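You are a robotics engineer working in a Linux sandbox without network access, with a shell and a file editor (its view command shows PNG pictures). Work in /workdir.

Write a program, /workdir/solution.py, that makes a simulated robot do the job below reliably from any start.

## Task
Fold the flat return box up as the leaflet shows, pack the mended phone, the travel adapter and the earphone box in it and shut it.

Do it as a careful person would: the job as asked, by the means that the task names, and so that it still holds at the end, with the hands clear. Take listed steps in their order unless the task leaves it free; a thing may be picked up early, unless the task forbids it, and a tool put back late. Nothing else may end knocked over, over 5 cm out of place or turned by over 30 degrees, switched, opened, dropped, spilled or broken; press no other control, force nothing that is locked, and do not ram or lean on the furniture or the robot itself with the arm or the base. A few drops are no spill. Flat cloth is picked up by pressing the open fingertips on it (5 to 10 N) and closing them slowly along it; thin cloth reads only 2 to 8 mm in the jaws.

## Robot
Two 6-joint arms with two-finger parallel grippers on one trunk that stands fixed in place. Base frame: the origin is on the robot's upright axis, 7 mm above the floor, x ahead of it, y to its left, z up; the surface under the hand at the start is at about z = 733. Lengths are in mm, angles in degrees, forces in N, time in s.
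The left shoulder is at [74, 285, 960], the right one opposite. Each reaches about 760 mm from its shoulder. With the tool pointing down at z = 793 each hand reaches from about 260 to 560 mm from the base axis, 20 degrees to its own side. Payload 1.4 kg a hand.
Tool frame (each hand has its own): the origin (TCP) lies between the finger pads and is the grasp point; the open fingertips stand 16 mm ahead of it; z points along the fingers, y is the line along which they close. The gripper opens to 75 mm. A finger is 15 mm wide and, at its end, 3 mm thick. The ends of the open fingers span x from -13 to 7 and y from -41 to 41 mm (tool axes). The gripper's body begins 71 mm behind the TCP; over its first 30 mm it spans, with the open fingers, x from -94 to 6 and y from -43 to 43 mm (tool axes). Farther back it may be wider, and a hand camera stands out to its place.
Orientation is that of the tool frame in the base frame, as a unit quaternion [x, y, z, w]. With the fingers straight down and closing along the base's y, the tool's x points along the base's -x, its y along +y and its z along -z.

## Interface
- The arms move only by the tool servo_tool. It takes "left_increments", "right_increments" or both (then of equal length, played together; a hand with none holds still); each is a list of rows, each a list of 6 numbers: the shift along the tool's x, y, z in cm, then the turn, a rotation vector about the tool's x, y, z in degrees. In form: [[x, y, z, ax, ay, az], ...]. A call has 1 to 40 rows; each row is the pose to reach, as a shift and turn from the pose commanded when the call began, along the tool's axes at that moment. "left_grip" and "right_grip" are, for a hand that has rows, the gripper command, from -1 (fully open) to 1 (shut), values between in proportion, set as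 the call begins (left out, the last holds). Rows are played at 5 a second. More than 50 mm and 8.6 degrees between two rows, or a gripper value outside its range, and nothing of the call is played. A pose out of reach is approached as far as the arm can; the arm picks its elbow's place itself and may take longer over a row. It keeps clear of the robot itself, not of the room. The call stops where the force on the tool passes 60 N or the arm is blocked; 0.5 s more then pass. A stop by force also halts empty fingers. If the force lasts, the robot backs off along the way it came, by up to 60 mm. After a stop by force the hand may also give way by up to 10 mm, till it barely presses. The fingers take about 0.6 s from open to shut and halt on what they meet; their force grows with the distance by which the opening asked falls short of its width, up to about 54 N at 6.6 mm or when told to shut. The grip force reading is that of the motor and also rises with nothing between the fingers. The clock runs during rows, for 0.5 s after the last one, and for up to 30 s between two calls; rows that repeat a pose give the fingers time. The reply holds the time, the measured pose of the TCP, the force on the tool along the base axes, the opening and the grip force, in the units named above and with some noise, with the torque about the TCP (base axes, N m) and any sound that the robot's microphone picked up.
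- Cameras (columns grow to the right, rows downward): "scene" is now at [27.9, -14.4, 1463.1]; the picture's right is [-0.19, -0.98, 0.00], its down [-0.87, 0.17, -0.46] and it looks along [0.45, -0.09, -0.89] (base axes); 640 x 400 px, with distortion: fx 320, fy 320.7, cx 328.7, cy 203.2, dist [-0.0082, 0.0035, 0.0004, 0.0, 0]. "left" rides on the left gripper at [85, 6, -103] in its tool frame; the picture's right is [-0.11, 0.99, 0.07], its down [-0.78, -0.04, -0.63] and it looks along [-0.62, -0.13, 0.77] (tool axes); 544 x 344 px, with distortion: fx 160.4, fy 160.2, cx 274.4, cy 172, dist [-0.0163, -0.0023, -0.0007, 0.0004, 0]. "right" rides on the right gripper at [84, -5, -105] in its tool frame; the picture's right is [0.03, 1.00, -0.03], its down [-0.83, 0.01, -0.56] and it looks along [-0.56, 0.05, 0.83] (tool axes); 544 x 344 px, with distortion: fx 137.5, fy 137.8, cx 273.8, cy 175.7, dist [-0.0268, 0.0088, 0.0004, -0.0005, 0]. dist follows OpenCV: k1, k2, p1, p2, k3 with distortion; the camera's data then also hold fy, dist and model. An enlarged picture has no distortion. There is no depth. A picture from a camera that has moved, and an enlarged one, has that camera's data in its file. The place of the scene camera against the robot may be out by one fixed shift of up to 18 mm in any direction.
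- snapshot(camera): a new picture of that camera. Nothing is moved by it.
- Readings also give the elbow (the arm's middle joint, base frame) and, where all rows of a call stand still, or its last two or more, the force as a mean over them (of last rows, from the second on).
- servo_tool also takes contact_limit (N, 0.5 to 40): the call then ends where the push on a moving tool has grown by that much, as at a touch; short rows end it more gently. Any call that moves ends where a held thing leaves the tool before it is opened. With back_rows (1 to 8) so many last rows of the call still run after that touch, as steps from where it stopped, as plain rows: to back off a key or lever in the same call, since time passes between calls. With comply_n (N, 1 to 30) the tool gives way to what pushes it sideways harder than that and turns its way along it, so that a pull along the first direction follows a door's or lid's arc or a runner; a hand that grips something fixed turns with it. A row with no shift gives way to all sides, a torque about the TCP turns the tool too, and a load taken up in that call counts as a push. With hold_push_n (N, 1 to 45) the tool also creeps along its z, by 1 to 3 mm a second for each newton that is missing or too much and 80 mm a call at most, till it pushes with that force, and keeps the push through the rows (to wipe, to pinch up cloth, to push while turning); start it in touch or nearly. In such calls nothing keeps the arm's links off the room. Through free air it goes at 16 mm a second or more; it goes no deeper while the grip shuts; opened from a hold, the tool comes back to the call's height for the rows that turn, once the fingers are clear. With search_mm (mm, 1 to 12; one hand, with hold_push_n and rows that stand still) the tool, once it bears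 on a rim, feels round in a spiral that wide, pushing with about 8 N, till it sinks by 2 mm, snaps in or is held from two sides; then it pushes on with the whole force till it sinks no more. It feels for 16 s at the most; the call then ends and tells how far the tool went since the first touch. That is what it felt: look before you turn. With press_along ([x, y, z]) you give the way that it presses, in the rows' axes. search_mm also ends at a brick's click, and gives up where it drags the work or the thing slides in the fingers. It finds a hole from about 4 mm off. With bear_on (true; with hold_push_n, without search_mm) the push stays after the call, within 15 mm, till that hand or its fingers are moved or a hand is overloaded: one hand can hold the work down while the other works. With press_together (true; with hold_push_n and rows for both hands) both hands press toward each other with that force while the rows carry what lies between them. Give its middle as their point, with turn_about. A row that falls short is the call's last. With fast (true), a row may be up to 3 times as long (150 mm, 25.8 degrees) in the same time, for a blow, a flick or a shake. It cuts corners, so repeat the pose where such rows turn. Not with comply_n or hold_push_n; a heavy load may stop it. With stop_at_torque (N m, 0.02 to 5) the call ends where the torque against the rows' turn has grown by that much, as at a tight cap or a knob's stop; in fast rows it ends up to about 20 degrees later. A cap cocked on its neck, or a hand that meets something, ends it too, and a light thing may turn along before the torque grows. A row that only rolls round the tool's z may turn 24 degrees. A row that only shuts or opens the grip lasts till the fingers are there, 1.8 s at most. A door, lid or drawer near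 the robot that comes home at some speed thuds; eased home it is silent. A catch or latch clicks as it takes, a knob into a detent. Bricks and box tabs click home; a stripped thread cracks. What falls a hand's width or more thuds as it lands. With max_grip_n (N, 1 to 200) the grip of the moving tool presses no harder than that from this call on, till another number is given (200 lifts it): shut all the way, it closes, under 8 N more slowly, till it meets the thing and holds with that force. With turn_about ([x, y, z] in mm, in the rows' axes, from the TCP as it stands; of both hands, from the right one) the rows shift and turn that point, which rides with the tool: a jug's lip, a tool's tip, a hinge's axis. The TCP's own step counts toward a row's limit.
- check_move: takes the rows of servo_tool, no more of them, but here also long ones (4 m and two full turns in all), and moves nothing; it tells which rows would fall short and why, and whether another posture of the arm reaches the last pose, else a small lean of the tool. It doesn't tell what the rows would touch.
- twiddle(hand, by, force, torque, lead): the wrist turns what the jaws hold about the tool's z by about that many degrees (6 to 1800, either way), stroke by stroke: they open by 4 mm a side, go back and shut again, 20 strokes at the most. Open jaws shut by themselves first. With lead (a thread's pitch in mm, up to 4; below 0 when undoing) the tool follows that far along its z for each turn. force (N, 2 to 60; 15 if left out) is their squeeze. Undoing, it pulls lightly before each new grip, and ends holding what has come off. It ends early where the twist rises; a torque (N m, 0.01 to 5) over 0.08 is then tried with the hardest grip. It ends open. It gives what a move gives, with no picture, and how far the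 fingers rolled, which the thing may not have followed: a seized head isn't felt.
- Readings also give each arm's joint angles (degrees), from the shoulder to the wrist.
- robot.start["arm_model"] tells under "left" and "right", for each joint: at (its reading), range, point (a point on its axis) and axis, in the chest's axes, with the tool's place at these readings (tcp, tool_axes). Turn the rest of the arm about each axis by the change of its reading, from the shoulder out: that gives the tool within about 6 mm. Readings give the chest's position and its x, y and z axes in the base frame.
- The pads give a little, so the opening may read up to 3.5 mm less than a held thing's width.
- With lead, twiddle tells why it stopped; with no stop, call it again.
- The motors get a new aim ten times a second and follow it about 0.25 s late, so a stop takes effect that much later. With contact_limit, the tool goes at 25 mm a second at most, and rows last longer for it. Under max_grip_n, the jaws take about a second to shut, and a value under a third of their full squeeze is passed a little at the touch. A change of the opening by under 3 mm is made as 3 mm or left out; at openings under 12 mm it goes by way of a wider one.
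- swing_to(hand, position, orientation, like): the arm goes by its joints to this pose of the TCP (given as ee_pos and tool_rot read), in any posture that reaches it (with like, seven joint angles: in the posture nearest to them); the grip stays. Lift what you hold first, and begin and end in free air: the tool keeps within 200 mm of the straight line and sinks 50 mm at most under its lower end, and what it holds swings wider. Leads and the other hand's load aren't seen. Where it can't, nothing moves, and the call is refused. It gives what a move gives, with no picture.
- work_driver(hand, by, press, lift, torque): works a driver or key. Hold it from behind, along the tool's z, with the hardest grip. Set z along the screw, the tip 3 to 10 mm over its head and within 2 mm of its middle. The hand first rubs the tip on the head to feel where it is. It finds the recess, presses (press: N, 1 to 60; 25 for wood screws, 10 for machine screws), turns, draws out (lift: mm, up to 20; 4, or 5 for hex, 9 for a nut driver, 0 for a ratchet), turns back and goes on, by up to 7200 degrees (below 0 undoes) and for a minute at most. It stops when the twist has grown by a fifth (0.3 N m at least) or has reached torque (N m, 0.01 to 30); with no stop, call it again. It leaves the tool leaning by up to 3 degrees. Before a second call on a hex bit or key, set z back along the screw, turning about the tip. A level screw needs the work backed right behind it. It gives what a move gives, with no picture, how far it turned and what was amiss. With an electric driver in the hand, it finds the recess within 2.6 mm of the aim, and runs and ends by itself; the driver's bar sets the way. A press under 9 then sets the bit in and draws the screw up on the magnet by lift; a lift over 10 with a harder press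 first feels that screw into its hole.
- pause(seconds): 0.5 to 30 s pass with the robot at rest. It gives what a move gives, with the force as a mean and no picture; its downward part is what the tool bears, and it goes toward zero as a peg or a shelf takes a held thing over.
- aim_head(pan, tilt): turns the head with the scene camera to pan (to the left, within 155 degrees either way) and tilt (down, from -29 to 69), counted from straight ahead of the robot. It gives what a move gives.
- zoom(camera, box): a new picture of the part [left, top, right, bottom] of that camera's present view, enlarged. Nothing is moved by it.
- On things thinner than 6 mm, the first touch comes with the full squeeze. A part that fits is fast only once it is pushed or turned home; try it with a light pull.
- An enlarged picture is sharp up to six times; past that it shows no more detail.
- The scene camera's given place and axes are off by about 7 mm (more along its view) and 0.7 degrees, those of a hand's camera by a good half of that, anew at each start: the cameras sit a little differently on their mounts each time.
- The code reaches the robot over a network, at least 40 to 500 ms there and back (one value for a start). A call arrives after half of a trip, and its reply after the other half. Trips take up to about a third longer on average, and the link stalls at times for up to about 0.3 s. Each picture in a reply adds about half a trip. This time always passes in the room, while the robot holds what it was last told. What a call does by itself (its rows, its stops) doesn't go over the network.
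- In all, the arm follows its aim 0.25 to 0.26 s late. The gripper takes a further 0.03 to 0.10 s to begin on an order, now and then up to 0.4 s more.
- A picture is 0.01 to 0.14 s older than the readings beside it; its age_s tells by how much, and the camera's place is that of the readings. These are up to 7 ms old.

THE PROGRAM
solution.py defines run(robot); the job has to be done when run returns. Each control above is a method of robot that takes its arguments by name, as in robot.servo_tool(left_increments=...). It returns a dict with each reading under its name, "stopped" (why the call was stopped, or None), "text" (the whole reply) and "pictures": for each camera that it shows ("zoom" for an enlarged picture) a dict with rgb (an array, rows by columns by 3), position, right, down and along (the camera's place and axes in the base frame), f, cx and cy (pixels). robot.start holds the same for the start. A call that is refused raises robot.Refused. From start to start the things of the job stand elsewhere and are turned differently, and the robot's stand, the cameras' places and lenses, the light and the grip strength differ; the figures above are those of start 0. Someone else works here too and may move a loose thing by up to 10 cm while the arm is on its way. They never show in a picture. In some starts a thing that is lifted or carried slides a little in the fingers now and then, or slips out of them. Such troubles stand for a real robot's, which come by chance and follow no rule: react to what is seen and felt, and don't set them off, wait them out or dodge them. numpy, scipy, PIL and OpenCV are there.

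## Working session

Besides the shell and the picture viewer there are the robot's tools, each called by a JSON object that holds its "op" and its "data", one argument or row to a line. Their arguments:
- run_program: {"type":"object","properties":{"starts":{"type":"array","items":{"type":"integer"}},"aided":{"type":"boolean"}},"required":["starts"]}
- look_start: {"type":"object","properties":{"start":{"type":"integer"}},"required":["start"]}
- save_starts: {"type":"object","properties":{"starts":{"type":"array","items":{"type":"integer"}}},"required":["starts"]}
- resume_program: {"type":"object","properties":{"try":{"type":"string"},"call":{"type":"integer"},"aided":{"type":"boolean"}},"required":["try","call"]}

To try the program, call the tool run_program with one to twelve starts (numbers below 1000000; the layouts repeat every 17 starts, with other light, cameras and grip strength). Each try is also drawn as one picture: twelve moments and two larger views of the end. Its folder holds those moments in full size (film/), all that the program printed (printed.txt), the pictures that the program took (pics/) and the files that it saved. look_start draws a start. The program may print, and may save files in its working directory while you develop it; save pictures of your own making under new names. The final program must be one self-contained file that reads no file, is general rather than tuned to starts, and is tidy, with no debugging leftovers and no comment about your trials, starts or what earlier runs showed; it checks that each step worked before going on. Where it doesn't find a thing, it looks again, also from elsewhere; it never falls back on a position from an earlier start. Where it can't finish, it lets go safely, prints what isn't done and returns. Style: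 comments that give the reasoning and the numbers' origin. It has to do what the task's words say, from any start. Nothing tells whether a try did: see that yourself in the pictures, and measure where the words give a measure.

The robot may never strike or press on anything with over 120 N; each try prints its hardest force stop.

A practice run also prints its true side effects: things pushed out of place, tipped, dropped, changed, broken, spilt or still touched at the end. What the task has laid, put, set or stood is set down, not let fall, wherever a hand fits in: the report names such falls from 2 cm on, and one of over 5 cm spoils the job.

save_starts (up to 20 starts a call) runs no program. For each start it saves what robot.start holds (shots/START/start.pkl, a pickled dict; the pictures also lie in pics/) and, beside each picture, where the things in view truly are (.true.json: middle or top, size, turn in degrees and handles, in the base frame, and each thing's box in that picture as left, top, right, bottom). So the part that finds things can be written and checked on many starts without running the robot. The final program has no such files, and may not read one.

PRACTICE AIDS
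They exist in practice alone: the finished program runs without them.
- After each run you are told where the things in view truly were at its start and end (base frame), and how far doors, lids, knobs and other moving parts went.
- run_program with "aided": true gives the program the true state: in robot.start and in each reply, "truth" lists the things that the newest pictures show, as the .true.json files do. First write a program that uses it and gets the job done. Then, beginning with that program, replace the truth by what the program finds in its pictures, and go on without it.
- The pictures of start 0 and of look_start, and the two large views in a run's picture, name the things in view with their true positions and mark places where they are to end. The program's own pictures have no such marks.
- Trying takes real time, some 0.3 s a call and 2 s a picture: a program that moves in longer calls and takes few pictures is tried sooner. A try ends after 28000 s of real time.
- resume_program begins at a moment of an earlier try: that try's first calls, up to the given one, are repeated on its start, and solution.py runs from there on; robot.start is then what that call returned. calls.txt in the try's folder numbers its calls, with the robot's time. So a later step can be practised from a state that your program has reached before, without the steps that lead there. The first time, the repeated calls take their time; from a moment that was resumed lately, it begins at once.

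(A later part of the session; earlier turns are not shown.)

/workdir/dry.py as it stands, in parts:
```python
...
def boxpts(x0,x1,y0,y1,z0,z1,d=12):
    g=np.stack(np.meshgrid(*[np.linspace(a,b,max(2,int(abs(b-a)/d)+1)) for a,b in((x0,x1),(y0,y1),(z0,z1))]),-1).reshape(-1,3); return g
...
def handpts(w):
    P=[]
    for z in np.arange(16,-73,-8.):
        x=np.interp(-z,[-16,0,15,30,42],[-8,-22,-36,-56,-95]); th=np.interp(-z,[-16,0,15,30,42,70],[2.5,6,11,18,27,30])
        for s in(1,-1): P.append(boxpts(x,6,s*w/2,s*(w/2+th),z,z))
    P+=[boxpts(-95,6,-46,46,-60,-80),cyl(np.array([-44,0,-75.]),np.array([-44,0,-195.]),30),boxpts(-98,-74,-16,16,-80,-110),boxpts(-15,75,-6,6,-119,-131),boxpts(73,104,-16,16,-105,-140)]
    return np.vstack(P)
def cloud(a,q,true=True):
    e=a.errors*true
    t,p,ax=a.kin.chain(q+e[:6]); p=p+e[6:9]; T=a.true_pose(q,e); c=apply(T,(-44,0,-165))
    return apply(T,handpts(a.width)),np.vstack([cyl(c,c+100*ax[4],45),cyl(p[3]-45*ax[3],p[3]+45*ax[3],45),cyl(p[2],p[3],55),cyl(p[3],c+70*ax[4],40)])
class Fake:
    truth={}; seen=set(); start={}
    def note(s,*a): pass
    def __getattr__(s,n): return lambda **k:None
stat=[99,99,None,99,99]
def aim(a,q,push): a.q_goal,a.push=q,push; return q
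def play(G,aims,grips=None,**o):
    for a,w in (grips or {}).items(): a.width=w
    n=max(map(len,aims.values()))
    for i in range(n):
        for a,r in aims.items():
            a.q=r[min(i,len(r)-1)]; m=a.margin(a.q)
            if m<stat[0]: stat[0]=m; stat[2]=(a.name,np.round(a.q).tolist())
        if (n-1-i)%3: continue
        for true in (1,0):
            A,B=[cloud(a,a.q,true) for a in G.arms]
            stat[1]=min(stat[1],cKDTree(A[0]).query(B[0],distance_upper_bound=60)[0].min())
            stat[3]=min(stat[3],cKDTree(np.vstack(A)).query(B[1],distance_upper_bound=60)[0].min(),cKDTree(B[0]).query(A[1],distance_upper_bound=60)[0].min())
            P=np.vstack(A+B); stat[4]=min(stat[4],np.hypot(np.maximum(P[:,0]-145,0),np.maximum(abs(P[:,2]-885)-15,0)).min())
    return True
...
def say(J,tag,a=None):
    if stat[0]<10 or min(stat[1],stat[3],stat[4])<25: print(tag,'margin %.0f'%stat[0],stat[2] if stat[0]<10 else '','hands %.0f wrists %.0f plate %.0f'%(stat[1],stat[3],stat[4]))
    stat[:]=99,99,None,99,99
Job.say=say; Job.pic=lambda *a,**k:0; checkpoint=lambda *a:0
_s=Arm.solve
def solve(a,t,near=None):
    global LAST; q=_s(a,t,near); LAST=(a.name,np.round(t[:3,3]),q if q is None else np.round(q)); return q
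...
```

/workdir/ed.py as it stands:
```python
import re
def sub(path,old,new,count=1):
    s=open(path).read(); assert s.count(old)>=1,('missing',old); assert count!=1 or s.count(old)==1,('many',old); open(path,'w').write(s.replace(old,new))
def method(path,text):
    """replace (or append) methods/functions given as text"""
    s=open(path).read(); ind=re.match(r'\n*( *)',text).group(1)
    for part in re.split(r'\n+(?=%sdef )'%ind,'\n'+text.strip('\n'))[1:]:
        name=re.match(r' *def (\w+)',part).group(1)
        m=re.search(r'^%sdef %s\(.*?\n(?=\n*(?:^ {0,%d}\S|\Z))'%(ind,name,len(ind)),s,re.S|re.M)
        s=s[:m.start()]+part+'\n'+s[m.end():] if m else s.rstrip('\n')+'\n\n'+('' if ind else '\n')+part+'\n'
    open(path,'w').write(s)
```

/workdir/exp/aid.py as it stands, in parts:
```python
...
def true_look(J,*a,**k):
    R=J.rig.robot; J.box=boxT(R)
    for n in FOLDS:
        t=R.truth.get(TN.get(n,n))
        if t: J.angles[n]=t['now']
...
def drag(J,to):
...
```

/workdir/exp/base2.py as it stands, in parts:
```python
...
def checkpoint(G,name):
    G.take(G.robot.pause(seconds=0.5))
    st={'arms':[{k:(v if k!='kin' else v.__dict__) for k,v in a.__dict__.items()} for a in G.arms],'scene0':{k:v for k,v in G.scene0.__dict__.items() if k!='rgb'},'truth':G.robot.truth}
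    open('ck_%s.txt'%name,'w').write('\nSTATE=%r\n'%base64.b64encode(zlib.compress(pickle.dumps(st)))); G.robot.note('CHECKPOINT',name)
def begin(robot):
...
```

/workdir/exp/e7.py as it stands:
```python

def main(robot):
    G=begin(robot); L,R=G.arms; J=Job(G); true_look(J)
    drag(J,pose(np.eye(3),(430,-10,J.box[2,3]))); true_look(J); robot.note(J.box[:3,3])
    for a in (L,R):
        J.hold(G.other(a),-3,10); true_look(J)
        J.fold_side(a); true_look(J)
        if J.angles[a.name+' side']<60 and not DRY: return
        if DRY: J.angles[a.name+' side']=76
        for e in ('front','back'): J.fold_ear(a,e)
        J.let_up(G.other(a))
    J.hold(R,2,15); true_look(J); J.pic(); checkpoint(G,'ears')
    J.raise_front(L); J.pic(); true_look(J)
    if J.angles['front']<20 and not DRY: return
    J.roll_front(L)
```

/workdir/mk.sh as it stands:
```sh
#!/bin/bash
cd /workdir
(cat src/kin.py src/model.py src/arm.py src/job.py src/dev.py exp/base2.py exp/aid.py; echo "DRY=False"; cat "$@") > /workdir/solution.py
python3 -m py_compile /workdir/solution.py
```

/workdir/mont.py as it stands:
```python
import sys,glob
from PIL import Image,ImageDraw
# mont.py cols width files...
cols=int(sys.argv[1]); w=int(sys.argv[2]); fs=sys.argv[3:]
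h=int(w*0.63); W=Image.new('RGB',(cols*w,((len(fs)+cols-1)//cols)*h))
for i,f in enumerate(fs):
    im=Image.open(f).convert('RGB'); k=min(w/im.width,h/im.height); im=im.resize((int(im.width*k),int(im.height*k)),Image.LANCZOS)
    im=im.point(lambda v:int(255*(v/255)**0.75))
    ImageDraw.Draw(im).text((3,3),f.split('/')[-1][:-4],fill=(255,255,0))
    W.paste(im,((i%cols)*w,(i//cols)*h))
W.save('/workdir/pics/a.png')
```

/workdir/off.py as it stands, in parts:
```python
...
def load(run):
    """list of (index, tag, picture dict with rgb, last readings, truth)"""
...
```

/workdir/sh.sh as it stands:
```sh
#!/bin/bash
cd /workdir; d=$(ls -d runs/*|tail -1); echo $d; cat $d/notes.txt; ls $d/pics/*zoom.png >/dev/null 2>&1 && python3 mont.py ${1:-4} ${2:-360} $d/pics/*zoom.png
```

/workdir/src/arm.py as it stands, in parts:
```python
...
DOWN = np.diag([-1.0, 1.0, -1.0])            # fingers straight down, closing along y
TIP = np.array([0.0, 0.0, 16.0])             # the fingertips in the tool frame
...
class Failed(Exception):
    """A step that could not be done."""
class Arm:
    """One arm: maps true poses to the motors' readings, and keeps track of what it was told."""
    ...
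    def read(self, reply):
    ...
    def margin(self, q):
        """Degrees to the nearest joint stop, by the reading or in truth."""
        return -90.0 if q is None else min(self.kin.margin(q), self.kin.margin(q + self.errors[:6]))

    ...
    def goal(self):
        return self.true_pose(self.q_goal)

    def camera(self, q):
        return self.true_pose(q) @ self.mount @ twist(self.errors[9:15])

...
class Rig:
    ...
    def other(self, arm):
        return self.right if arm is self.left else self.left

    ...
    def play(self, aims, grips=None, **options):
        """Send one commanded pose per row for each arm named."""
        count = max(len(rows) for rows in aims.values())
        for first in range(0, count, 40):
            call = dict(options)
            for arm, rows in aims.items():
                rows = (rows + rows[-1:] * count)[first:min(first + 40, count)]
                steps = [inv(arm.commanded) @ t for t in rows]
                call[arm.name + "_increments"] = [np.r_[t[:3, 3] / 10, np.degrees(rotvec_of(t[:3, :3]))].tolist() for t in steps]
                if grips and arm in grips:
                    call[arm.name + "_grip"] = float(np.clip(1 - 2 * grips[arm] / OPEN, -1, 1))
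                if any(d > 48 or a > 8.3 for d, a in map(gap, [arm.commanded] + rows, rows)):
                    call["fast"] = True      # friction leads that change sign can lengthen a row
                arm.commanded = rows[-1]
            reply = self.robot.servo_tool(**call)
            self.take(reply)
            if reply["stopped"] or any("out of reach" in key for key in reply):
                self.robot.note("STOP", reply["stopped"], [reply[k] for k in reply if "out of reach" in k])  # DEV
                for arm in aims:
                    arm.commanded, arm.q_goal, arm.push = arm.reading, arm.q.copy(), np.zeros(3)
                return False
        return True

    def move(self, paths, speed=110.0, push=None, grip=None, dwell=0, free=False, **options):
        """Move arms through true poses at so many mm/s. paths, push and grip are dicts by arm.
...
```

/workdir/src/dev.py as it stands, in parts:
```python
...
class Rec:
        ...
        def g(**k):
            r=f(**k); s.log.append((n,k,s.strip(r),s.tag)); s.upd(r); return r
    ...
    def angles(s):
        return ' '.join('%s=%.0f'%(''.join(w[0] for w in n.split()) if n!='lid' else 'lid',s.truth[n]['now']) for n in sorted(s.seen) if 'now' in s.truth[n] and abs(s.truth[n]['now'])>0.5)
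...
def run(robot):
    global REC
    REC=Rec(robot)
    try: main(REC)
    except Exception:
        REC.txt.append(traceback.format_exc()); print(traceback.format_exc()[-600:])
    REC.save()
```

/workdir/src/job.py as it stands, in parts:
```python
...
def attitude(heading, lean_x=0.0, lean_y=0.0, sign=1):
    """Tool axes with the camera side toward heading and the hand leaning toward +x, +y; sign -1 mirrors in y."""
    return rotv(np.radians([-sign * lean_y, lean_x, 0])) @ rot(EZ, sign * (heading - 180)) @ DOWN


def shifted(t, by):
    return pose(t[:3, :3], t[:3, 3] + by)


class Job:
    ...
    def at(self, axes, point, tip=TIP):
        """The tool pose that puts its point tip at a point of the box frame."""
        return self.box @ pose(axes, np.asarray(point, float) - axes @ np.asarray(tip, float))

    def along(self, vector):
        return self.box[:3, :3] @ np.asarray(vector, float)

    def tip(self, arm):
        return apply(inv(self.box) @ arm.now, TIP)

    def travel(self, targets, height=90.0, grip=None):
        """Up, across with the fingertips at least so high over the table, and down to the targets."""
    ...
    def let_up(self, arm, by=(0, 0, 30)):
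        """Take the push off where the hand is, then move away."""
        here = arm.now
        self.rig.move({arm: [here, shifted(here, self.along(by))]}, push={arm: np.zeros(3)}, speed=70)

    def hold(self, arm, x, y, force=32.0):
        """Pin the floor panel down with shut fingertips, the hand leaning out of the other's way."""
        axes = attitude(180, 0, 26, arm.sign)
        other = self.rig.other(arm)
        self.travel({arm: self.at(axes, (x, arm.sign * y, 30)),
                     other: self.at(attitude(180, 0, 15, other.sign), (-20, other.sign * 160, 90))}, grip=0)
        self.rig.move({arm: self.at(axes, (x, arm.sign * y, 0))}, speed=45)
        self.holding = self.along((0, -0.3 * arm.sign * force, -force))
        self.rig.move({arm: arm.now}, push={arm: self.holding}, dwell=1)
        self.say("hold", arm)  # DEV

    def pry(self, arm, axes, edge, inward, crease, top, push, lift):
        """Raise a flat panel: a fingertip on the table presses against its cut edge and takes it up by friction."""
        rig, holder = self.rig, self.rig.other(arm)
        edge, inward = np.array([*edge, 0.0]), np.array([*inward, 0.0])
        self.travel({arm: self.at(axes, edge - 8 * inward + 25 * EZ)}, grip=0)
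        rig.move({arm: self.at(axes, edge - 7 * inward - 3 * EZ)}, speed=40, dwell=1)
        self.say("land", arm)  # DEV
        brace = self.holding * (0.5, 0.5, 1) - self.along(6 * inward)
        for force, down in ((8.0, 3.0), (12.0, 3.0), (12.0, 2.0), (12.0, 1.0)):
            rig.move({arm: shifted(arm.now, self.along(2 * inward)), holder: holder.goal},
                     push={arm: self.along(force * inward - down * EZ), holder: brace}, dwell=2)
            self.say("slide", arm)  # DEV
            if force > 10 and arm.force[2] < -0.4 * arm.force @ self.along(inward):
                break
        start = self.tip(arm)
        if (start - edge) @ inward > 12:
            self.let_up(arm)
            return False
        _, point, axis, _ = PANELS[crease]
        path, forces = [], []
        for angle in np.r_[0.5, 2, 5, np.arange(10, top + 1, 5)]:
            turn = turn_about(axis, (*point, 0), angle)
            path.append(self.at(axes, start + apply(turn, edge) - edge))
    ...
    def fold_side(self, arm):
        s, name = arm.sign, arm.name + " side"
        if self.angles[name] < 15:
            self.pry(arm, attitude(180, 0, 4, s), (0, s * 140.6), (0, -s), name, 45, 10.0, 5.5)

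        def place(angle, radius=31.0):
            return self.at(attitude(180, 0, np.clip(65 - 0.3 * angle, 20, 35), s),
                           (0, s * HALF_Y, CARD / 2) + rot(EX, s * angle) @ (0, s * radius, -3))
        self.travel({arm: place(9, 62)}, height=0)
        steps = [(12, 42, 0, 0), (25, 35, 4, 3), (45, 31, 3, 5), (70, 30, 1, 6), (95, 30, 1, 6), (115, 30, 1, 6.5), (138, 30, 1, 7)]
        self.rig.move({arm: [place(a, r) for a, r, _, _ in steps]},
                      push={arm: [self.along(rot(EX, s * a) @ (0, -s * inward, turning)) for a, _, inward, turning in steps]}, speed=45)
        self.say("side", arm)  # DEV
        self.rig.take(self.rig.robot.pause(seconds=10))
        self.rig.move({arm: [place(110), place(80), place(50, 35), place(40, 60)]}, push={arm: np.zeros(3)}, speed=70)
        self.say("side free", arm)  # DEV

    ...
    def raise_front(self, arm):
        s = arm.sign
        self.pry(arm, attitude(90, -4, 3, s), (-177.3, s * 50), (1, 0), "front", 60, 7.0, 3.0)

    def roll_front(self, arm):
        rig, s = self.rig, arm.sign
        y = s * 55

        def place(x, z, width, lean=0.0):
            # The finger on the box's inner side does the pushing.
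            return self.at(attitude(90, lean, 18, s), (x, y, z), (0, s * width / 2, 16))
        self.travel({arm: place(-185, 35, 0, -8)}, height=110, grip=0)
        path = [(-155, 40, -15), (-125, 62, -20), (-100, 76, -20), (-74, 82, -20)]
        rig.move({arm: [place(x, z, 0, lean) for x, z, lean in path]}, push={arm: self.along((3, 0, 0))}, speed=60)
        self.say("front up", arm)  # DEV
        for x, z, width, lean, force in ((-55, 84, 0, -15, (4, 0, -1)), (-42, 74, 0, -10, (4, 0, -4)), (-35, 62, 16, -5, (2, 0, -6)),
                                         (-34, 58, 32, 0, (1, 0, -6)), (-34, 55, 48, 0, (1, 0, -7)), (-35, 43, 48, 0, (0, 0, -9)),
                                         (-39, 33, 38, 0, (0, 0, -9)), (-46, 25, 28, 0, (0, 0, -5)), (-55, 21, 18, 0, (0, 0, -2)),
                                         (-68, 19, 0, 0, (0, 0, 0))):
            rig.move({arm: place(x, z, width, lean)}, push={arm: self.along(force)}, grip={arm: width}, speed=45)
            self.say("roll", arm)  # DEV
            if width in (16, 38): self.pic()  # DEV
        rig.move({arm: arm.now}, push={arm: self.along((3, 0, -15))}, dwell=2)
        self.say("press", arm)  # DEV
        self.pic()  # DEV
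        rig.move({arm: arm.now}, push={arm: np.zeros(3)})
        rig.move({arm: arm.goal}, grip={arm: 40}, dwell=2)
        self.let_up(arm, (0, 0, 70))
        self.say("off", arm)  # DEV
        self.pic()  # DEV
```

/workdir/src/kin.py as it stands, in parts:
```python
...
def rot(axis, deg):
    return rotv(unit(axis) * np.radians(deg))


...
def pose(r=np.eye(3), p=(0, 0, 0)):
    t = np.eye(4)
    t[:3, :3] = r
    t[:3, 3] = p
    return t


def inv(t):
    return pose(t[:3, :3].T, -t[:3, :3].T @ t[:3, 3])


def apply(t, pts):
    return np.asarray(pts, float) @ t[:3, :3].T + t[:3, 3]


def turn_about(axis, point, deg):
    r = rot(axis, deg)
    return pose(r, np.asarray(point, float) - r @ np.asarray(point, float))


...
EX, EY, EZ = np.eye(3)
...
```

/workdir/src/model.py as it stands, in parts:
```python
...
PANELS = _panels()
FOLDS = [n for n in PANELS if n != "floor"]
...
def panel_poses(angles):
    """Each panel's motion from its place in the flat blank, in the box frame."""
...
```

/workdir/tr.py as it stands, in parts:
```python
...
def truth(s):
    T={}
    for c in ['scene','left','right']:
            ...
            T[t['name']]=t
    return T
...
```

```bash
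cd /workdir && python3 - <<'EOF'
from ed import *
sub('dry.py',"        if (n-1-i)%3: continue\n","        if (n-1-i)%3: continue\n        TRACK.append([None]+[(a.q.copy(),a.width) for a in G.arms])\n")
sub('dry.py',"    stat[:]=99,99,None,99,99","    stat[:]=99,99,None,99,99\n    for t in TRACK: t[0]=t[0] or tag")
sub('dry.py',"class Fake:","""TRACK=[]
def boxcloud(B,angles,skip=('floor',)):
    out=[]
    for n,T in panel_poses(angles).items():
        if n in skip: continue
        o=np.array(PANELS[n][3],np.float32); g=boxpts(o[:,0].min(),o[:,0].max(),o[:,1].min(),o[:,1].max(),1.5,1.5,4)[::2]
        out.append(apply(B@T,g[[cv2.pointPolygonTest(o,(float(p[0]),float(p[1])),True)>-.5 for p in g]]))
    return np.vstack(out)
class Fake:""")
sub('src/job.py',"attitude(90, -4, 3, s), (-177.3, s * 50)","attitude(90, -4, 3, s), (-177.3, s * 53)")
EOF
./mk.sh exp/e7.py runs/009_start4/ck_cal.txt; cat > t.py <<'EOF'
from dry import *
import dry,itertools,io,contextlib
with contextlib.redirect_stdout(io.StringIO()): main(Fake())
G=begin(Fake()); L,R=G.arms; B=pose(np.eye(3),(430,-10,737.5))
k=max(i for i,t in enumerate(TRACK) if t[0]=='hold'); H=[];W=[]
for t in TRACK[k+1:]:
    L.width=t[1][1]; h,w=cloud(L,t[1][0]); H.append(h); W.append(w)
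H=cKDTree(np.vstack(H)); W=cKDTree(np.vstack(W)); R.width=0
A={n:80 for n in FOLDS if 'side' in n}; A.update({n:87 for n in FOLDS if 'ear' in n}); X=cKDTree(boxcloud(B,A,('floor','front','back','top','inner','lid')))
res=[]
for hd,lx,ly,x,y in itertools.product((90,110,130,150,170),(-10,0,10),(25,33,41),(0,12,24),(15,27,39)):
    ax=attitude(hd,lx,ly,-1); q=R.solve(B@pose(ax,np.array([x,-y,2])-ax@TIP))
    if R.margin(q)<15: continue
    h,w=cloud(R,q); a=np.vstack([h,w]); d=lambda T,P:min(50,T.query(P,distance_upper_bound=50)[0].min())
    c=(d(H,a),d(W,a),d(X,h)); res.append((min(c[0],c[1]-5,c[2]*3),hd,lx,ly,x,y,*c,R.margin(q)))
for r in sorted(res)[::-1][:10]: print(np.round(r).tolist())
EOF
python3 t.py
```

```text
[18.0, 150.0, 0.0, 25.0, 0.0, 39.0, 23.0, 23.0, 7.0, 55.0]
[18.0, 170.0, -10.0, 25.0, 0.0, 39.0, 21.0, 23.0, 6.0, 69.0]
[17.0, 130.0, -10.0, 41.0, 24.0, 15.0, 19.0, 22.0, 6.0, 55.0]
[16.0, 110.0, 10.0, 25.0, 24.0, 39.0, 30.0, 21.0, 7.0, 34.0]
[16.0, 110.0, 10.0, 33.0, 24.0, 15.0, 27.0, 21.0, 6.0, 41.0]
[15.0, 130.0, 0.0, 25.0, 24.0, 39.0, 28.0, 20.0, 7.0, 51.0]
[15.0, 150.0, -10.0, 33.0, 24.0, 15.0, 19.0, 20.0, 6.0, 63.0]
[15.0, 150.0, 0.0, 33.0, 12.0, 15.0, 20.0, 25.0, 5.0, 58.0]
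[15.0, 150.0, -10.0, 25.0, 24.0, 39.0, 27.0, 20.0, 6.0, 68.0]
[14.0, 150.0, 0.0, 25.0, 12.0, 39.0, 29.0, 27.0, 5.0, 53.0]
```

```bash
cd /workdir && python3 - <<'EOF'
from ed import *
sub('dry.py',"[-8,-22,-36,-56,-95]","[-8,-28,-46,-66,-95]")
sub('src/job.py',"attitude(180, 0, 26, arm.sign)","attitude(120, 5, 27, arm.sign)")
sub('src/job.py',"""        for force, down in ((8.0, 3.0), (12.0, 3.0), (12.0, 2.0), (12.0, 1.0)):
""","""        for force, down in ((8.0, 2.5), (11.0, 1.5), (3.0, 10.0), (push, 7.0)):
""")
sub('src/job.py',"""            if force > 10 and arm.force[2] < -0.4 * arm.force @ self.along(inward):
                break
""","")
sub('exp/e7.py','J.hold(R,2,15)','J.hold(R,15,32)')
sub('exp/e7.py',"    drag(J,","    if J.angles['left side']>50:\n        J.let_up(R); J.hold(R,15,32); true_look(J); return front(J)\n    drag(J,")
sub('exp/e7.py',"    J.raise_front(L); J.pic()","    front(J)\ndef front(J):\n    L=J.rig.left\n    J.raise_front(L); J.pic()")
sub('exp/e7.py',"    J.roll_front(L)","    J.roll_front(L); checkpoint(J.rig,'tray')")
EOF
./mk.sh exp/e7.py runs/019_start4/ck_ears.txt && python3 dry.py | tail -12; grep -n pause runs/019_start4/calls.txt | tail -1
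```

```text
roll margin 54  hands 45 wrists 21 plate 99
roll margin 50  hands 29 wrists 15 plate 99
roll margin 44  hands 21 wrists 12 plate 99
roll margin 46  hands 20 wrists 14 plate 99
roll margin 47  hands 16 wrists 17 plate 99
roll margin 49  hands 16 wrists 19 plate 99
roll margin 51  hands 19 wrists 21 plate 99
roll margin 52  hands 22 wrists 24 plate 99
roll margin 53  hands 24 wrists 27 plate 99
press margin 53  hands 24 wrists 28 plate 99
off margin 40  hands 19 wrists 20 plate 99
dry ok
89:89 265.1 s pause
```

```bash
cd /workdir && sed -i 's/attitude(90, lean, 18, s)/attitude(90, lean, 22, s)/' src/job.py && ./mk.sh exp/e7.py runs/019_start4/ck_ears.txt
```

```text
(no output)
```

{"op": "resume_program", "data": {
  "try": "019_start4",
  "call": 89,
  "aided": true
}}

```text
start 4: the program ran to its end; ended at 325 s after 37 calls; force stops 0; side effects: pb box is still touched; picture: runs/020_start4/film.png
truly, at the start (base frame, mm): flat return box middle [418.0, -38.0, 739.0], turned -88.0 degrees; mended phone middle [517.0, 209.0, 746.0], turned -16.0 degrees; flat return box inside top [419.0, -38.0, 741.0], turned -88.0 degrees; travel adapter middle [469.0, -274.0, 749.0], turned 77.0 degrees; earphone box middle [380.0, -263.0, 748.0], turned -22.0 degrees; flat return box left front ear middle [316.0, 74.0, 739.0], turned to -0.0 degrees (shut 90.0, open 0.0); flat return box inner wall middle [266.0, -43.0, 739.0], turned to -0.0 degrees (shut 90.0, open 0.0); flat return box right front ear middle [324.0, -157.0, 739.0], turned to -0.0 degrees (shut 90.0, open 0.0); flat return box wall top middle [294.0, -42.0, 739.0], turned to -0.0 degrees (shut 90.0, open 0.0); flat return box front wall middle [322.0, -41.0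, 739.0], turned to -0.0 degrees (shut 90.0, open 0.0); flat return box right side middle [422.0, -154.0, 739.0], turned to 0.0 degrees (shut 90.0, open 0.0); flat return box left side middle [414.0, 78.0, 739.0], turned to 0.0 degrees (shut 90.0, open 0.0); flat return box right back ear middle [518.0, -151.0, 739.0], turned to 0.0 degrees (shut 90.0, open 0.0); blue charging lead middle [332.0, 285.0, 740.0]; narrow blue plug middle [436.0, 229.0, 742.0], turned -76.0 degrees; flat return box left back ear middle [509.0, 81.0, 739.0], turned to 0.0 degrees (shut 90.0, open 0.0)
truly, at the end (base frame, mm): flat return box middle [434.0, -13.0, 739.0], turned -90.0 degrees; mended phone middle [517.0, 209.0, 746.0], turned -16.0 degrees; flat return box inside top [436.0, -13.0, 741.0], turned -90.0 degrees; travel adapter middle [469.0, -274.0, 749.0], turned 77.0 degrees; earphone box middle [380.0, -263.0, 748.0], turned -22.0 degrees; flat return box right side middle [435.0, -108.0, 764.0], turned to 80.8 degrees (shut 90.0, open 0.0); flat return box right back ear middle [506.0, -81.0, 768.0], turned to 82.3 degrees (shut 90.0, open 0.0); flat return box left side middle [433.0, 83.0, 764.0], turned to 80.1 degrees (shut 90.0, open 0.0); flat return box left back ear middle [505.0, 56.0, 768.0], turned to 83.4 degrees (shut 90.0, open 0.0); flat return box right front ear middle [362.0, -80.0, 768.0], turned to 81.2 degrees (shut 90.0, open 0.0); flat return box left front ear middle [362.0, 54.0, 768.0], turned to 83.1 degrees (shut 90.0, open 0.0); flat return box back wall middle [530.0, -12.0, 739.0], turned to 0.0 degrees (shut 90.0, open 0.0); flat return box front wall middle [338.0, -14.0, 743.0], turned to 8.3 degrees (shut 90.0, open 0.0); flat return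 box wall top middle [310.0, -14.0, 747.0], turned to 6.7 degrees (shut 90.0, open 0.0); flat return box inner wall middle [290.0, -14.0, 765.0], turned to 29.9 degrees (shut 90.0, open 0.0); flat return box lid middle [621.0, -12.0, 739.0], turned to -0.0 degrees (shut 90.0, open 0.0)
truly, parts that move: flat return box left front ear turns from 90 (shut) to 0 (open) degrees: -0 at the start, -2.2 to 143.1 on the way, 83.1 at the end; flat return box inner wall turns from 90 (shut) to 0 (open) degrees: -0 at the start, -0 to 29.9 on the way, 29.9 at the end; flat return box right front ear turns from 90 (shut) to 0 (open) degrees: -0 at the start, -2.4 to 143.5 on the way, 81.2 at the end; flat return box wall top turns from 90 (shut) to 0 (open) degrees: -0 at the start, -0 to 13.9 on the way, 6.7 at the end; flat return box front wall turns from 90 (shut) to 0 (open) degrees: -0 at the start, -0 to 25.1 on the way, 8.3 at the end; flat return box right side turns from 90 (shut) to 0 (open) degrees: 0 at the start, 0 to 135.6 on the way, 80.8 at the end; flat return box left side turns from 90 (shut) to 0 (open) degrees: 0 at the start, 0 to 135.5 on the way, 80.1 at the end; flat return box right back ear turns from 90 (shut) to 0 (open) degrees: 0 at the start, -2.4 to 152.1 on the way, 82.3 at the end
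```

```bash
cd /workdir && ./sh.sh 3 420; true
```

```text
runs/020_start4
[4] hold r 11,-32,1 F 1,-7,27 w0 lbe=83 lfe=83 ls=80 rbe=82 rfe=81 rs=81  
[6] land l -187,56,1 F -1,0,9 w0   
[7] slide l -175,54,1 F -6,-1,-1 w0   
[8] slide l -174,53,1 F -11,1,-0 w0   
[9] slide l -176,55,1 F -4,2,5 w0   
[10] slide l -175,54,1 F -6,1,5 w0   
[11] pry l -172,53,20 F -7,0,-0 w0 fw=6 iw=5 wt=5  
[12] pry l -157,54,53 F -6,0,-0 w0 fw=18 iw=13 wt=14  
[13] STOP None ['row 2 (row 2: the arm would meet the other arm; short by 8.0 mm and 0.0 degrees)']
[13] pry l -152,54,61 F -6,1,0 w0 fw=22  
[14] STOP None ['row 1 (row 1: the arm would meet the other arm; short by 28.0 mm and 3.0 degrees)']
[14] pry l -152,54,61 F -6,2,1 w0   
[15] STOP None ['row 2 (row 2: the arm would meet the other arm; short by 17.0 mm and 1.0 degrees)']
[15] let go l -149,54,64 F -5,1,0 w0 fw=25  
[17] STOP None ['row 1 (row 1: the arm would meet the other arm; short by 35.0 mm and 2.0 degrees)']
[18] front up l -18,33,125 F -1,1,0 w0 fw=8 iw=30 wt=7  
[19] roll l 8,33,130 F -2,1,-0 w0   
[20] roll l 17,38,107 F -2,1,-0 w0   
[21] roll l 2,42,79 F -3,1,0 w16   
[23] roll l -6,40,75 F -2,1,0 w32   
[24] roll l -22,43,64 F 2,-0,-0 w48   
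[25] roll l -30,49,43 F -1,0,0 w48   
[26] roll l -29,48,34 F 1,-0,1 w38   
[28] roll l -24,43,34 F 1,-0,-0 w28   
[29] roll l -25,40,33 F 1,-0,1 w18   
[30] roll l -25,37,42 F 2,-0,-0 w0   
[31] press l 10,36,51 F -1,0,0 w0   
[33] STOP None ['row 3 (row 3: the arm would meet the other arm; short by 19.0 mm and 3.0 degrees)']
[35] STOP None ['row 2 (row 2: the arm would meet the other arm; short by 36.0 mm and 2.0 degrees)']
[35] off l 9,29,50 F -6,4,3 w40   
[37] CHECKPOINT tray
```

```bash
cd /workdir && cat > stops.py <<'EOF'
import sys
from dry import *
G=begin(Fake())
for run in sys.argv[1:]:
  L=pickle.load(open(run+'/log.pkl','rb')); last=None
  for i,(n,k,r,_) in enumerate(L):
    if any('out of reach' in x and 'other arm' in str(r[x]) for x in r):
        for a in G.arms: a.read(r)
        C=[cloud(a,a.q,0) for a in G.arms]; o=[]
        for u in (0,1):
            for v in (0,1):
                d,j=cKDTree(C[0][u]).query(C[1][v]); m=d.argmin(); o.append('%s%s %.0f'%('hw'[u],'hw'[v],d[m])+(' %s %s'%(apply(inv(G.left.reading),C[0][u][j[m]]).astype(int),apply(inv(G.right.reading),C[1][v][m]).astype(int)) if d[m]<45 else ''))
        print(i,*o)
EOF
python3 stops.py runs/017_start4 runs/019_start4 runs/020_start4 | awk 'NR==1||NR==4||NR==7||NR>10'; python3 mont.py 2 640 runs/020_start4/film/04* runs/020_start4/film/05*
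```

```text
71 hh 56 hw 74 wh 121 ww 18 [-130   51 -209] [ 102  101 -335]
65 hh 12 [-94  14 -47] [ 104   16 -122] hw 50 wh 64 ww 21 [-132   48 -207] [  96   56 -294]
13 hh 95 hw 75 wh 104 ww 35 [-135   44 -206] [  20  157 -259]
33 hh 2 [-57  13 -48] [-82  45 -79] hw 18 [-95  32 -60] [ -59   24 -130] wh 43 [-122   67 -128] [ -65   20 -194] ww 4 [-133   59 -144] [-101   48 -209]
35 hh 1 [-90  45 -39] [ -65   20 -101] hw 19 [-95  45 -59] [ -58   24 -130] wh 42 [-119   70 -127] [ -65   20 -181] ww 6 [-136   58 -163] [ -97   69 -224]
```

View /workdir/pics/a.png

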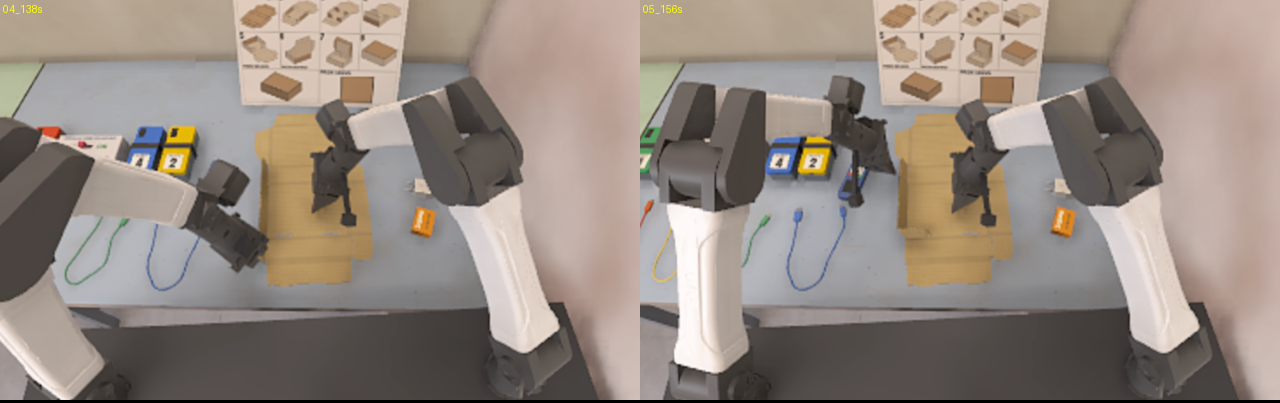

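```bash
cd /workdir && python3 - <<'EOF'
from ed import *
sub('dry.py',"def aim(a,q,push): a.q_goal,a.push=q,push; return q","_aim=Arm.aim\ndef aim(a,q,push): _aim(a,q,push); return q,a.q_aim.copy()")
sub('dry.py',"a.q=r[min(i,len(r)-1)]; m","a.q,a.q_aim=r[min(i,len(r)-1)]; m")
sub('dry.py',"        for true in (1,0):\n            A,B=[cloud(a,a.q,true) for a in G.arms]","        for true in MODES:\n            A,B=[cloud(a,a.q if true else a.q_aim,true) for a in G.arms]")
sub('dry.py',"TRACK=[]","TRACK=[]; import os; MODES=eval(os.environ.get('M','(1,0)'))")
EOF
M='(0,)' python3 dry.py
```

```text
land margin 30  hands 99 wrists 22 plate 56
slide margin 46  hands 99 wrists 14 plate 77
slide margin 46  hands 99 wrists 9 plate 90
slide margin 46  hands 99 wrists 19 plate 71
slide margin 46  hands 99 wrists 15 plate 76
pry margin 54  hands 99 wrists 8 plate 91
pry margin 46  hands 99 wrists 3 plate 99
pry margin 39  hands 99 wrists 5 plate 99
pry margin 36  hands 99 wrists 5 plate 99
let go margin 34  hands 99 wrists 4 plate 99
roll margin 58  hands 99 wrists 25 plate 99
roll margin 51  hands 58 wrists 20 plate 99
roll margin 53  hands 52 wrists 20 plate 99
roll margin 55  hands 50 wrists 19 plate 99
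roll margin 56  hands 51 wrists 17 plate 99
roll margin 57  hands 58 wrists 24 plate 99
press margin 57  hands 51 wrists 21 plate 99
off margin 44  hands 54 wrists 21 plate 99
dry ok
```

```bash
cd /workdir && python3 - <<'EOF'
from ed import *
sub('src/job.py',"attitude(90, -4, 3, s), (-177.3, s * 53)","attitude(90, -4, 18, s), (-177.3, s * 48)")
sub('src/job.py',"attitude(90, lean, 22, s)","attitude(90, lean, 25, s)")
sub('src/job.py',"(1, 0), \"front\", 60,","(1, 0), \"front\", 70,")
sub('src/arm.py',"""  # DEV
                for arm in aims:""","""  # DEV
                if STRICT: raise Failed("stop")  # DEV
                for arm in aims:""")
sub('mk.sh','DRY=False','DRY=False; STRICT=True')
sub('src/dev.py',"; print(traceback.format_exc()[-600:])","")
sub('src/dev.py',"REC.txt.append(traceback.format_exc())","import sys; e=sys.exc_info(); REC.txt.append('EXC %r '%e[1]+' '.join(f.name+':%d'%f.lineno for f in traceback.extract_tb(e[2])))")
EOF
./mk.sh exp/e7.py runs/019_start4/ck_ears.txt && python3 dry.py
```

```text
dry ok
```

{"op": "resume_program", "data": {
  "try": "019_start4",
  "call": 89,
  "aided": true
}}

```text
start 4: the program ran to its end; ended at 300 s after 16 calls; force stops 0; side effects: pb box is still touched; picture: runs/021_start4/film.png
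truly, at the start (base frame, mm): flat return box middle [418.0, -38.0, 739.0], turned -88.0 degrees; mended phone middle [517.0, 209.0, 746.0], turned -16.0 degrees; flat return box inside top [419.0, -38.0, 741.0], turned -88.0 degrees; travel adapter middle [469.0, -274.0, 749.0], turned 77.0 degrees; earphone box middle [380.0, -263.0, 748.0], turned -22.0 degrees; flat return box left front ear middle [316.0, 74.0, 739.0], turned to -0.0 degrees (shut 90.0, open 0.0); flat return box inner wall middle [266.0, -43.0, 739.0], turned to -0.0 degrees (shut 90.0, open 0.0); flat return box right front ear middle [324.0, -157.0, 739.0], turned to -0.0 degrees (shut 90.0, open 0.0); flat return box wall top middle [294.0, -42.0, 739.0], turned to -0.0 degrees (shut 90.0, open 0.0); flat return box front wall middle [322.0, -41.0, 739.0], turned to -0.0 degrees (shut 90.0, open 0.0); flat return box right side middle [422.0, -154.0, 739.0], turned to 0.0 degrees (shut 90.0, open 0.0); flat return box left side middle [414.0, 78.0, 739.0], turned to 0.0 degrees (shut 90.0, open 0.0); flat return box right back ear middle [518.0, -151.0, 739.0], turned to 0.0 degrees (shut 90.0, open 0.0); blue charging lead middle [332.0, 285.0, 740.0]; narrow blue plug middle [436.0, 229.0, 742.0], turned -76.0 degrees; flat return box left back ear middle [509.0, 81.0, 739.0], turned to 0.0 degrees (shut 90.0, open 0.0)
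truly, at the end (base frame, mm): flat return box middle [435.0, -13.0, 739.0], turned -90.0 degrees; mended phone middle [517.0, 209.0, 746.0], turned -16.0 degrees; flat return box inside top [437.0, -13.0, 741.0], turned -90.0 degrees; travel adapter middle [469.0, -274.0, 749.0], turned 77.0 degrees; earphone box middle [380.0, -263.0, 748.0], turned -22.0 degrees; flat return box right side middle [435.0, -108.0, 764.0], turned to 80.8 degrees (shut 90.0, open 0.0); flat return box right back ear middle [507.0, -81.0, 768.0], turned to 82.3 degrees (shut 90.0, open 0.0); flat return box right front ear middle [362.0, -80.0, 768.0], turned to 81.2 degrees (shut 90.0, open 0.0); flat return box back wall middle [531.0, -13.0, 739.0], turned to 0.0 degrees (shut 90.0, open 0.0); flat return box left front ear middle [363.0, 54.0, 768.0], turned to 83.1 degrees (shut 90.0, open 0.0); flat return box front wall middle [339.0, -13.0, 739.0], turned to 0.1 degrees (shut 90.0, open 0.0); flat return box left back ear middle [506.0, 56.0, 768.0], turned to 83.4 degrees (shut 90.0, open 0.0); flat return box left side middle [435.0, 83.0, 764.0], turned to 80.1 degrees (shut 90.0, open 0.0); flat return box wall top middle [311.0, -13.0, 739.0], turned to -0.2 degrees (shut 90.0, open 0.0); flat return box inner wall middle [283.0, -13.0, 739.0], turned to 0.0 degrees (shut 90.0, open 0.0); flat return box lid middle [622.0, -13.0, 739.0], turned to -0.0 degrees (shut 90.0, open 0.0)
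truly, parts that move: flat return box left front ear turns from 90 (shut) to 0 (open) degrees: -0 at the start, -0 to 83.1 on the way, 83.1 at the end; flat return box inner wall turns from 90 (shut) to 0 (open) degrees: -0 at the start, -0 to 4.8 on the way, 0 at the end; flat return box right front ear turns from 90 (shut) to 0 (open) degrees: -0 at the start, -0 to 81.2 on the way, 81.2 at the end; flat return box wall top turns from 90 (shut) to 0 (open) degrees: -0 at the start, -0.2 to 5.2 on the way, -0.2 at the end; flat return box front wall turns from 90 (shut) to 0 (open) degrees: -0 at the start, -0 to 5.4 on the way, 0.1 at the end; flat return box right side turns from 90 (shut) to 0 (open) degrees: 0 at the start, 0 to 80.8 on the way, 80.8 at the end; flat return box left side turns from 90 (shut) to 0 (open) degrees: 0 at the start, 0 to 80.1 on the way, 80.1 at the end; flat return box right back ear turns from 90 (shut) to 0 (open) degrees: 0 at the start, 0 to 82.3 on the way, 82.3 at the end
```

```bash
cd /workdir && ./sh.sh 3 420; true
```

```text
runs/021_start4
[4] hold r 11,-32,1 F -0,-7,27 w0 lbe=83 lfe=83 ls=80 rbe=82 rfe=81 rs=81  
[6] land l -187,53,3 F -1,2,12 w0   
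[7] slide l -175,50,6 F -7,0,-1 w0   
[8] slide l -173,49,6 F -11,0,0 w0   
[9] slide l -175,53,5 F -5,1,5 w0   
[10] slide l -174,52,4 F -8,2,6 w0   
[11] pry l -171,51,24 F -8,1,-1 w0 fw=5 iw=5 wt=5  
[12] pry l -112,35,74 F 0,-1,-2 w0 fw=0 iw=0 wt=0  
[13] pry l -94,43,97 F -0,0,-1 w0   
[14] pry l -75,50,102 F -2,1,0 w0   
[15] let go l -88,49,122 F 2,-0,-1 w0   
```

```bash
cd /workdir && cat > exp/e9.py <<'EOF'

def main(robot):
    global STRICT; STRICT=False
    G=begin(robot); L,R=G.arms; J=Job(G); true_look(J)
    J.let_up(R); J.hold(R,30,36); true_look(J)
    G.move({R:R.goal},push={R:J.holding*(.5,.5,1)-6*EX})
    A=lambda:round(robot.truth['front wall']['now'])
    for w,lx,ly,y in ((0,-4,18,77),(0,-12,18,77),(30,-10,18,77),(30,-10,18,48),(0,-4,3,77),(0,-4,3,48),(0,-12,3,48),(30,-10,3,48),(0,-4,18,48)):
        true_look(J); ax=attitude(90,lx,ly); T=(0,-w/2,16); e=np.array([-177.3 if y==48 else -174.3,y,0])
        J.travel({L:J.at(ax,e+(-8,0,25),T)},grip=w,height=30)
        G.move({L:J.at(ax,e+(-6,0,-1),T)},speed=40,dwell=1); o=[]
        tp=lambda:apply(inv(J.box)@L.now,T)
        for f,d in ((8,2.5),(3,10),(8,7)):
            G.move({L:shifted(L.now,2*EX)},push={L:(f,0,-d)},dwell=2)
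        p=tp(); P=[];F=[]
        for a in (.5,2,5,10,15,18):
            t=turn_about(EY,(-71.5,0,0),a); P.append(J.at(ax,p+apply(t,e)-e,T)); F.append(t[:3,:3]@(8,0,2.5*min(1,.1+a/15)))
        G.move({L:P},push={L:F},speed=60); o.append((8,A(),round(tp()[2]-p[2])))
        for f in (5,3.5,2.5,1.5,0.5):
            if A()<4: break
            G.move({L:P[-1]},push={L:t[:3,:3]@(f,0,2.5)},dwell=1); o.append((f,A(),round(-L.force[0],1)))
        J.let_up(L,(-20,0,0))
        robot.note(w,lx,ly,y,p,str(o).replace('np.float64',''),'rest',A())
EOF
./mk.sh exp/e9.py runs/019_start4/ck_ears.txt
```

```text
(no output)
```

{"op": "resume_program", "data": {
  "try": "019_start4",
  "call": 89,
  "aided": true
}}

```text
start 4: the program ran to its end; ended at 408 s after 74 calls; force stops 0; side effects: pb box is still touched; picture: runs/022_start4/film.png
truly, at the start (base frame, mm): flat return box middle [418.0, -38.0, 739.0], turned -88.0 degrees; mended phone middle [517.0, 209.0, 746.0], turned -16.0 degrees; flat return box inside top [419.0, -38.0, 741.0], turned -88.0 degrees; travel adapter middle [469.0, -274.0, 749.0], turned 77.0 degrees; earphone box middle [380.0, -263.0, 748.0], turned -22.0 degrees; flat return box left front ear middle [316.0, 74.0, 739.0], turned to -0.0 degrees (shut 90.0, open 0.0); flat return box inner wall middle [266.0, -43.0, 739.0], turned to -0.0 degrees (shut 90.0, open 0.0); flat return box right front ear middle [324.0, -157.0, 739.0], turned to -0.0 degrees (shut 90.0, open 0.0); flat return box wall top middle [294.0, -42.0, 739.0], turned to -0.0 degrees (shut 90.0, open 0.0); flat return box front wall middle [322.0, -41.0, 739.0], turned to -0.0 degrees (shut 90.0, open 0.0); flat return box right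 side middle [422.0, -154.0, 739.0], turned to 0.0 degrees (shut 90.0, open 0.0); flat return box left side middle [414.0, 78.0, 739.0], turned to 0.0 degrees (shut 90.0, open 0.0); flat return box right back ear middle [518.0, -151.0, 739.0], turned to 0.0 degrees (shut 90.0, open 0.0); blue charging lead middle [332.0, 285.0, 740.0]; narrow blue plug middle [436.0, 229.0, 742.0], turned -76.0 degrees; flat return box left back ear middle [509.0, 81.0, 739.0], turned to 0.0 degrees (shut 90.0, open 0.0)
truly, at the end (base frame, mm): flat return box middle [432.0, -12.0, 739.0], turned -90.0 degrees; mended phone middle [517.0, 209.0, 746.0], turned -16.0 degrees; flat return box inside top [434.0, -12.0, 741.0], turned -90.0 degrees; travel adapter middle [469.0, -274.0, 749.0], turned 77.0 degrees; earphone box middle [380.0, -263.0, 748.0], turned -22.0 degrees; flat return box right back ear middle [504.0, -80.0, 768.0], turned to 82.3 degrees (shut 90.0, open 0.0); flat return box right side middle [432.0, -107.0, 764.0], turned to 80.7 degrees (shut 90.0, open 0.0); flat return box left front ear middle [360.0, 57.0, 770.0], turned to 83.1 degrees (shut 90.0, open 0.0); flat return box back wall middle [528.0, -11.0, 739.0], turned to 0.0 degrees (shut 90.0, open 0.0); flat return box front wall middle [336.0, -12.0, 739.0], turned to -0.0 degrees (shut 90.0, open 0.0); flat return box left side middle [431.0, 86.0, 763.0], turned to 75.5 degrees (shut 90.0, open 0.0); flat return box right front ear middle [360.0, -79.0, 768.0], turned to 81.2 degrees (shut 90.0, open 0.0); flat return box wall top middle [308.0, -13.0, 739.0], turned to 0.0 degrees (shut 90.0, open 0.0); flat return box left back ear middle [503.0, 60.0, 770.0], turned to 83.4 degrees (shut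 90.0, open 0.0); flat return box inner wall middle [280.0, -13.0, 739.0], turned to 0.1 degrees (shut 90.0, open 0.0); flat return box lid middle [619.0, -11.0, 739.0], turned to -0.0 degrees (shut 90.0, open 0.0)
truly, parts that move: flat return box left front ear turns from 90 (shut) to 0 (open) degrees: -0 at the start, -0 to 83.1 on the way, 83.1 at the end; flat return box inner wall turns from 90 (shut) to 0 (open) degrees: -0 at the start, -0.1 to 8.6 on the way, 0.1 at the end; flat return box right front ear turns from 90 (shut) to 0 (open) degrees: -0 at the start, -0 to 81.2 on the way, 81.2 at the end; flat return box wall top turns from 90 (shut) to 0 (open) degrees: -0 at the start, -0.3 to 9.3 on the way, 0 at the end; flat return box front wall turns from 90 (shut) to 0 (open) degrees: -0 at the start, -0 to 10.2 on the way, -0 at the end; flat return box right side turns from 90 (shut) to 0 (open) degrees: 0 at the start, 0 to 80.8 on the way, 80.7 at the end; flat return box left side turns from 90 (shut) to 0 (open) degrees: 0 at the start, 0 to 80.1 on the way, 75.5 at the end; flat return box right back ear turns from 90 (shut) to 0 (open) degrees: 0 at the start, 0 to 82.3 on the way, 82.3 at the end
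```

```bash
cd /workdir && ./sh.sh 3 420; true
```

```text
runs/022_start4
[4] hold r 24,-32,1 F 1,-6,26 w0 lbe=83 lfe=83 ls=80 rbe=82 rfe=81 rs=81  
[12] 0 -4 18 77 [-171.9, 78.9, 5.5] [(8, 0, 58)] rest 0
[19] 0 -12 18 77 [-109.3, 76.9, 23.4] [(8, 0, 61)] rest 0
[26] 30 -10 18 77 [-126.4, 70.1, 21.1] [(8, 0, 57)] rest 0
[33] 30 -10 18 48 [-104.4, 43.7, 17.4] [(8, 0, 58)] rest 0
[42] 0 -4 3 77 [-172.6, 74.7, 1.5] [(8, 9, 31), (5, 10, (4.2)), (3.5, 0, (0.4))] rest 0
[53] 0 -4 3 48 [-174.8, 47.0, 0.1] [(8, 9, 32), (5, 10, (5.3)), (3.5, 10, (2.9)), (2.5, 10, (2.6)), (1.5, 0, (0.3))] rest 0
[59] STOP None ['row 6 (row 6: the arm would meet the other arm; short by 5.0 mm and 0.0 degrees)']
[60] STOP None ['row 1 (row 1: the arm would meet the other arm; short by 15.0 mm and 2.0 degrees)']
[60] 0 -12 3 48 [-112.4, 28.1, 10.6] [(8, 0, 33)] rest 0
[61] STOP None ['row 1 (row 1: the arm would meet the other arm; short by 8.0 mm and 2.0 degrees)']
[62] STOP None ['row 1 (row 1: the arm would meet the other arm; short by 9.0 mm and 2.0 degrees)']
[63] STOP None ['row 1 (row 1: the arm would meet the other arm; short by 17.0 mm and 4.0 degrees)']
[65] STOP None ['row 2 (row 2: the arm would meet the other arm; short by 4.0 mm and 1.0 degrees)']
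[66] STOP None ['row 1 (row 1: the arm would meet the other arm; short by 17.0 mm and 3.0 degrees)']
[67] STOP None ['row 1 (row 1: the arm would meet the other arm; short by 16.0 mm and 2.0 degrees)']
[67] 30 -10 3 48 [-52.6, 10.7, 36.4] [(8, 0, 0)] rest 0
[68] STOP None ['row 1 (row 1: the arm would meet the other arm; short by 7.0 mm and 1.0 degrees)']
[74] 0 -4 18 48 [-92.2, 37.4, 5.5] [(8, 0, 54)] rest 0
```

```bash
cd /workdir && python3 - <<'EOF'
from ed import *
method('src/job.py','''
    def pry(self, arm, heading, edge, inward, crease, top, push, lift, lean=(0, 0)):
        """Raise a flat panel: a fingertip presses against its cut edge and takes it up by friction."""
        rig, holder = self.rig, self.rig.other(arm)
        edge, inward = np.array([*edge, 0.0]), np.array([*inward, 0.0])
        axes = rot(np.cross(inward, EZ), 2.5) @ attitude(heading, 0, 0, arm.sign)
        self.travel({arm: self.at(axes, edge - 9 * inward + 25 * EZ)}, grip=0)
        rig.move({arm: self.at(axes, edge - 9 * inward - 2 * EZ)}, speed=40, dwell=1)
        self.say("land", arm)  # DEV
        brace = self.holding * (0.5, 0.5, 1) - self.along(6 * inward)
        rig.move({arm: shifted(arm.stay(), self.along(2 * inward - EZ)), holder: holder.goal},
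                 push={arm: self.along(4 * inward - 8 * EZ), holder: brace})
        rig.move({arm: arm.goal}, grip={arm: 14}, dwell=4)
        self.say("open", arm)  # DEV
        start = self.tip(arm)
        arm.stay()
        _, point, axis, _ = PANELS[crease]
        path, forces = [self.at(axes, start + inward)], [self.along(push * inward - 7 * EZ)]
        for angle in np.r_[0.5, 2, 5, np.arange(10, top + 1, 5)]:
            turn = turn_about(axis, (*point, 0), angle)
            tilt = np.array(lean) * np.clip((angle - 10) / (top - 10), 0, 1)
            path.append(self.at(attitude(180, *tilt, arm.sign) @ DOWN.T @ axes, start + apply(turn, edge) - edge))
            forces.append(self.along(turn[:3, :3] @ (push * inward + lift * min(1.0, 0.1 + angle / 15) * EZ)))
        for k in range(0, len(path), 3):  # DEV
            rig.move({arm: path[k:k + 3]}, push={arm: forces[k:k + 3]}, speed=60)
            self.say("pry", arm)  # DEV
        self.let_up(arm, turn[:3, :3] @ (-22 * inward - 8 * EZ))
        self.say("let go", arm)  # DEV

    def raise_front(self, arm):
        self.pry(arm, 90, (-176, arm.sign * 50), (1, 0), "front", 45, 6.5, 2.5, (0, 15))

    def let_up(self, arm, by=(0, 0, 30)):
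        """Take the push off where the hand is, then move away."""
        here = arm.stay()
        self.rig.move({arm: [here, shifted(here, self.along(by))]}, push={arm: np.zeros(3)}, speed=70)
''')
sub('src/job.py',"self.pry(arm, attitude(180, 0, 4, s), (0","self.pry(arm, 180, (0")
sub('src/arm.py','''    def camera(self, q):''','''    def stay(self):
        """Take the place where the arm has come to rest as its goal."""
        self.q_goal = self.q.copy()
        return self.now

    def camera(self, q):''')
sub('src/job.py',"""place(-185, 35, 0, -8)}, height=110, grip=0)
        path = [(-155, 40, -15),""","""place(-192, 8, 0, -12)}, height=0, grip=0)
        path = [(-172, 10, -15), (-155, 40, -18),""")
sub('exp/e7.py','J.hold(R,15,32)','J.hold(R,25,35)',0)
sub('exp/e7.py',"J.angles['front']<20","J.angles['front']<3")
EOF
./mk.sh exp/e7.py runs/019_start4/ck_ears.txt && python3 dry.py
```

```text
land margin 30  hands 99 wrists 17 plate 54
open margin 44  hands 99 wrists 20 plate 64
pry margin 51  hands 99 wrists 11 plate 64
pry margin 49  hands 99 wrists 17 plate 60
pry margin 50  hands 99 wrists 23 plate 70
dry ok
```

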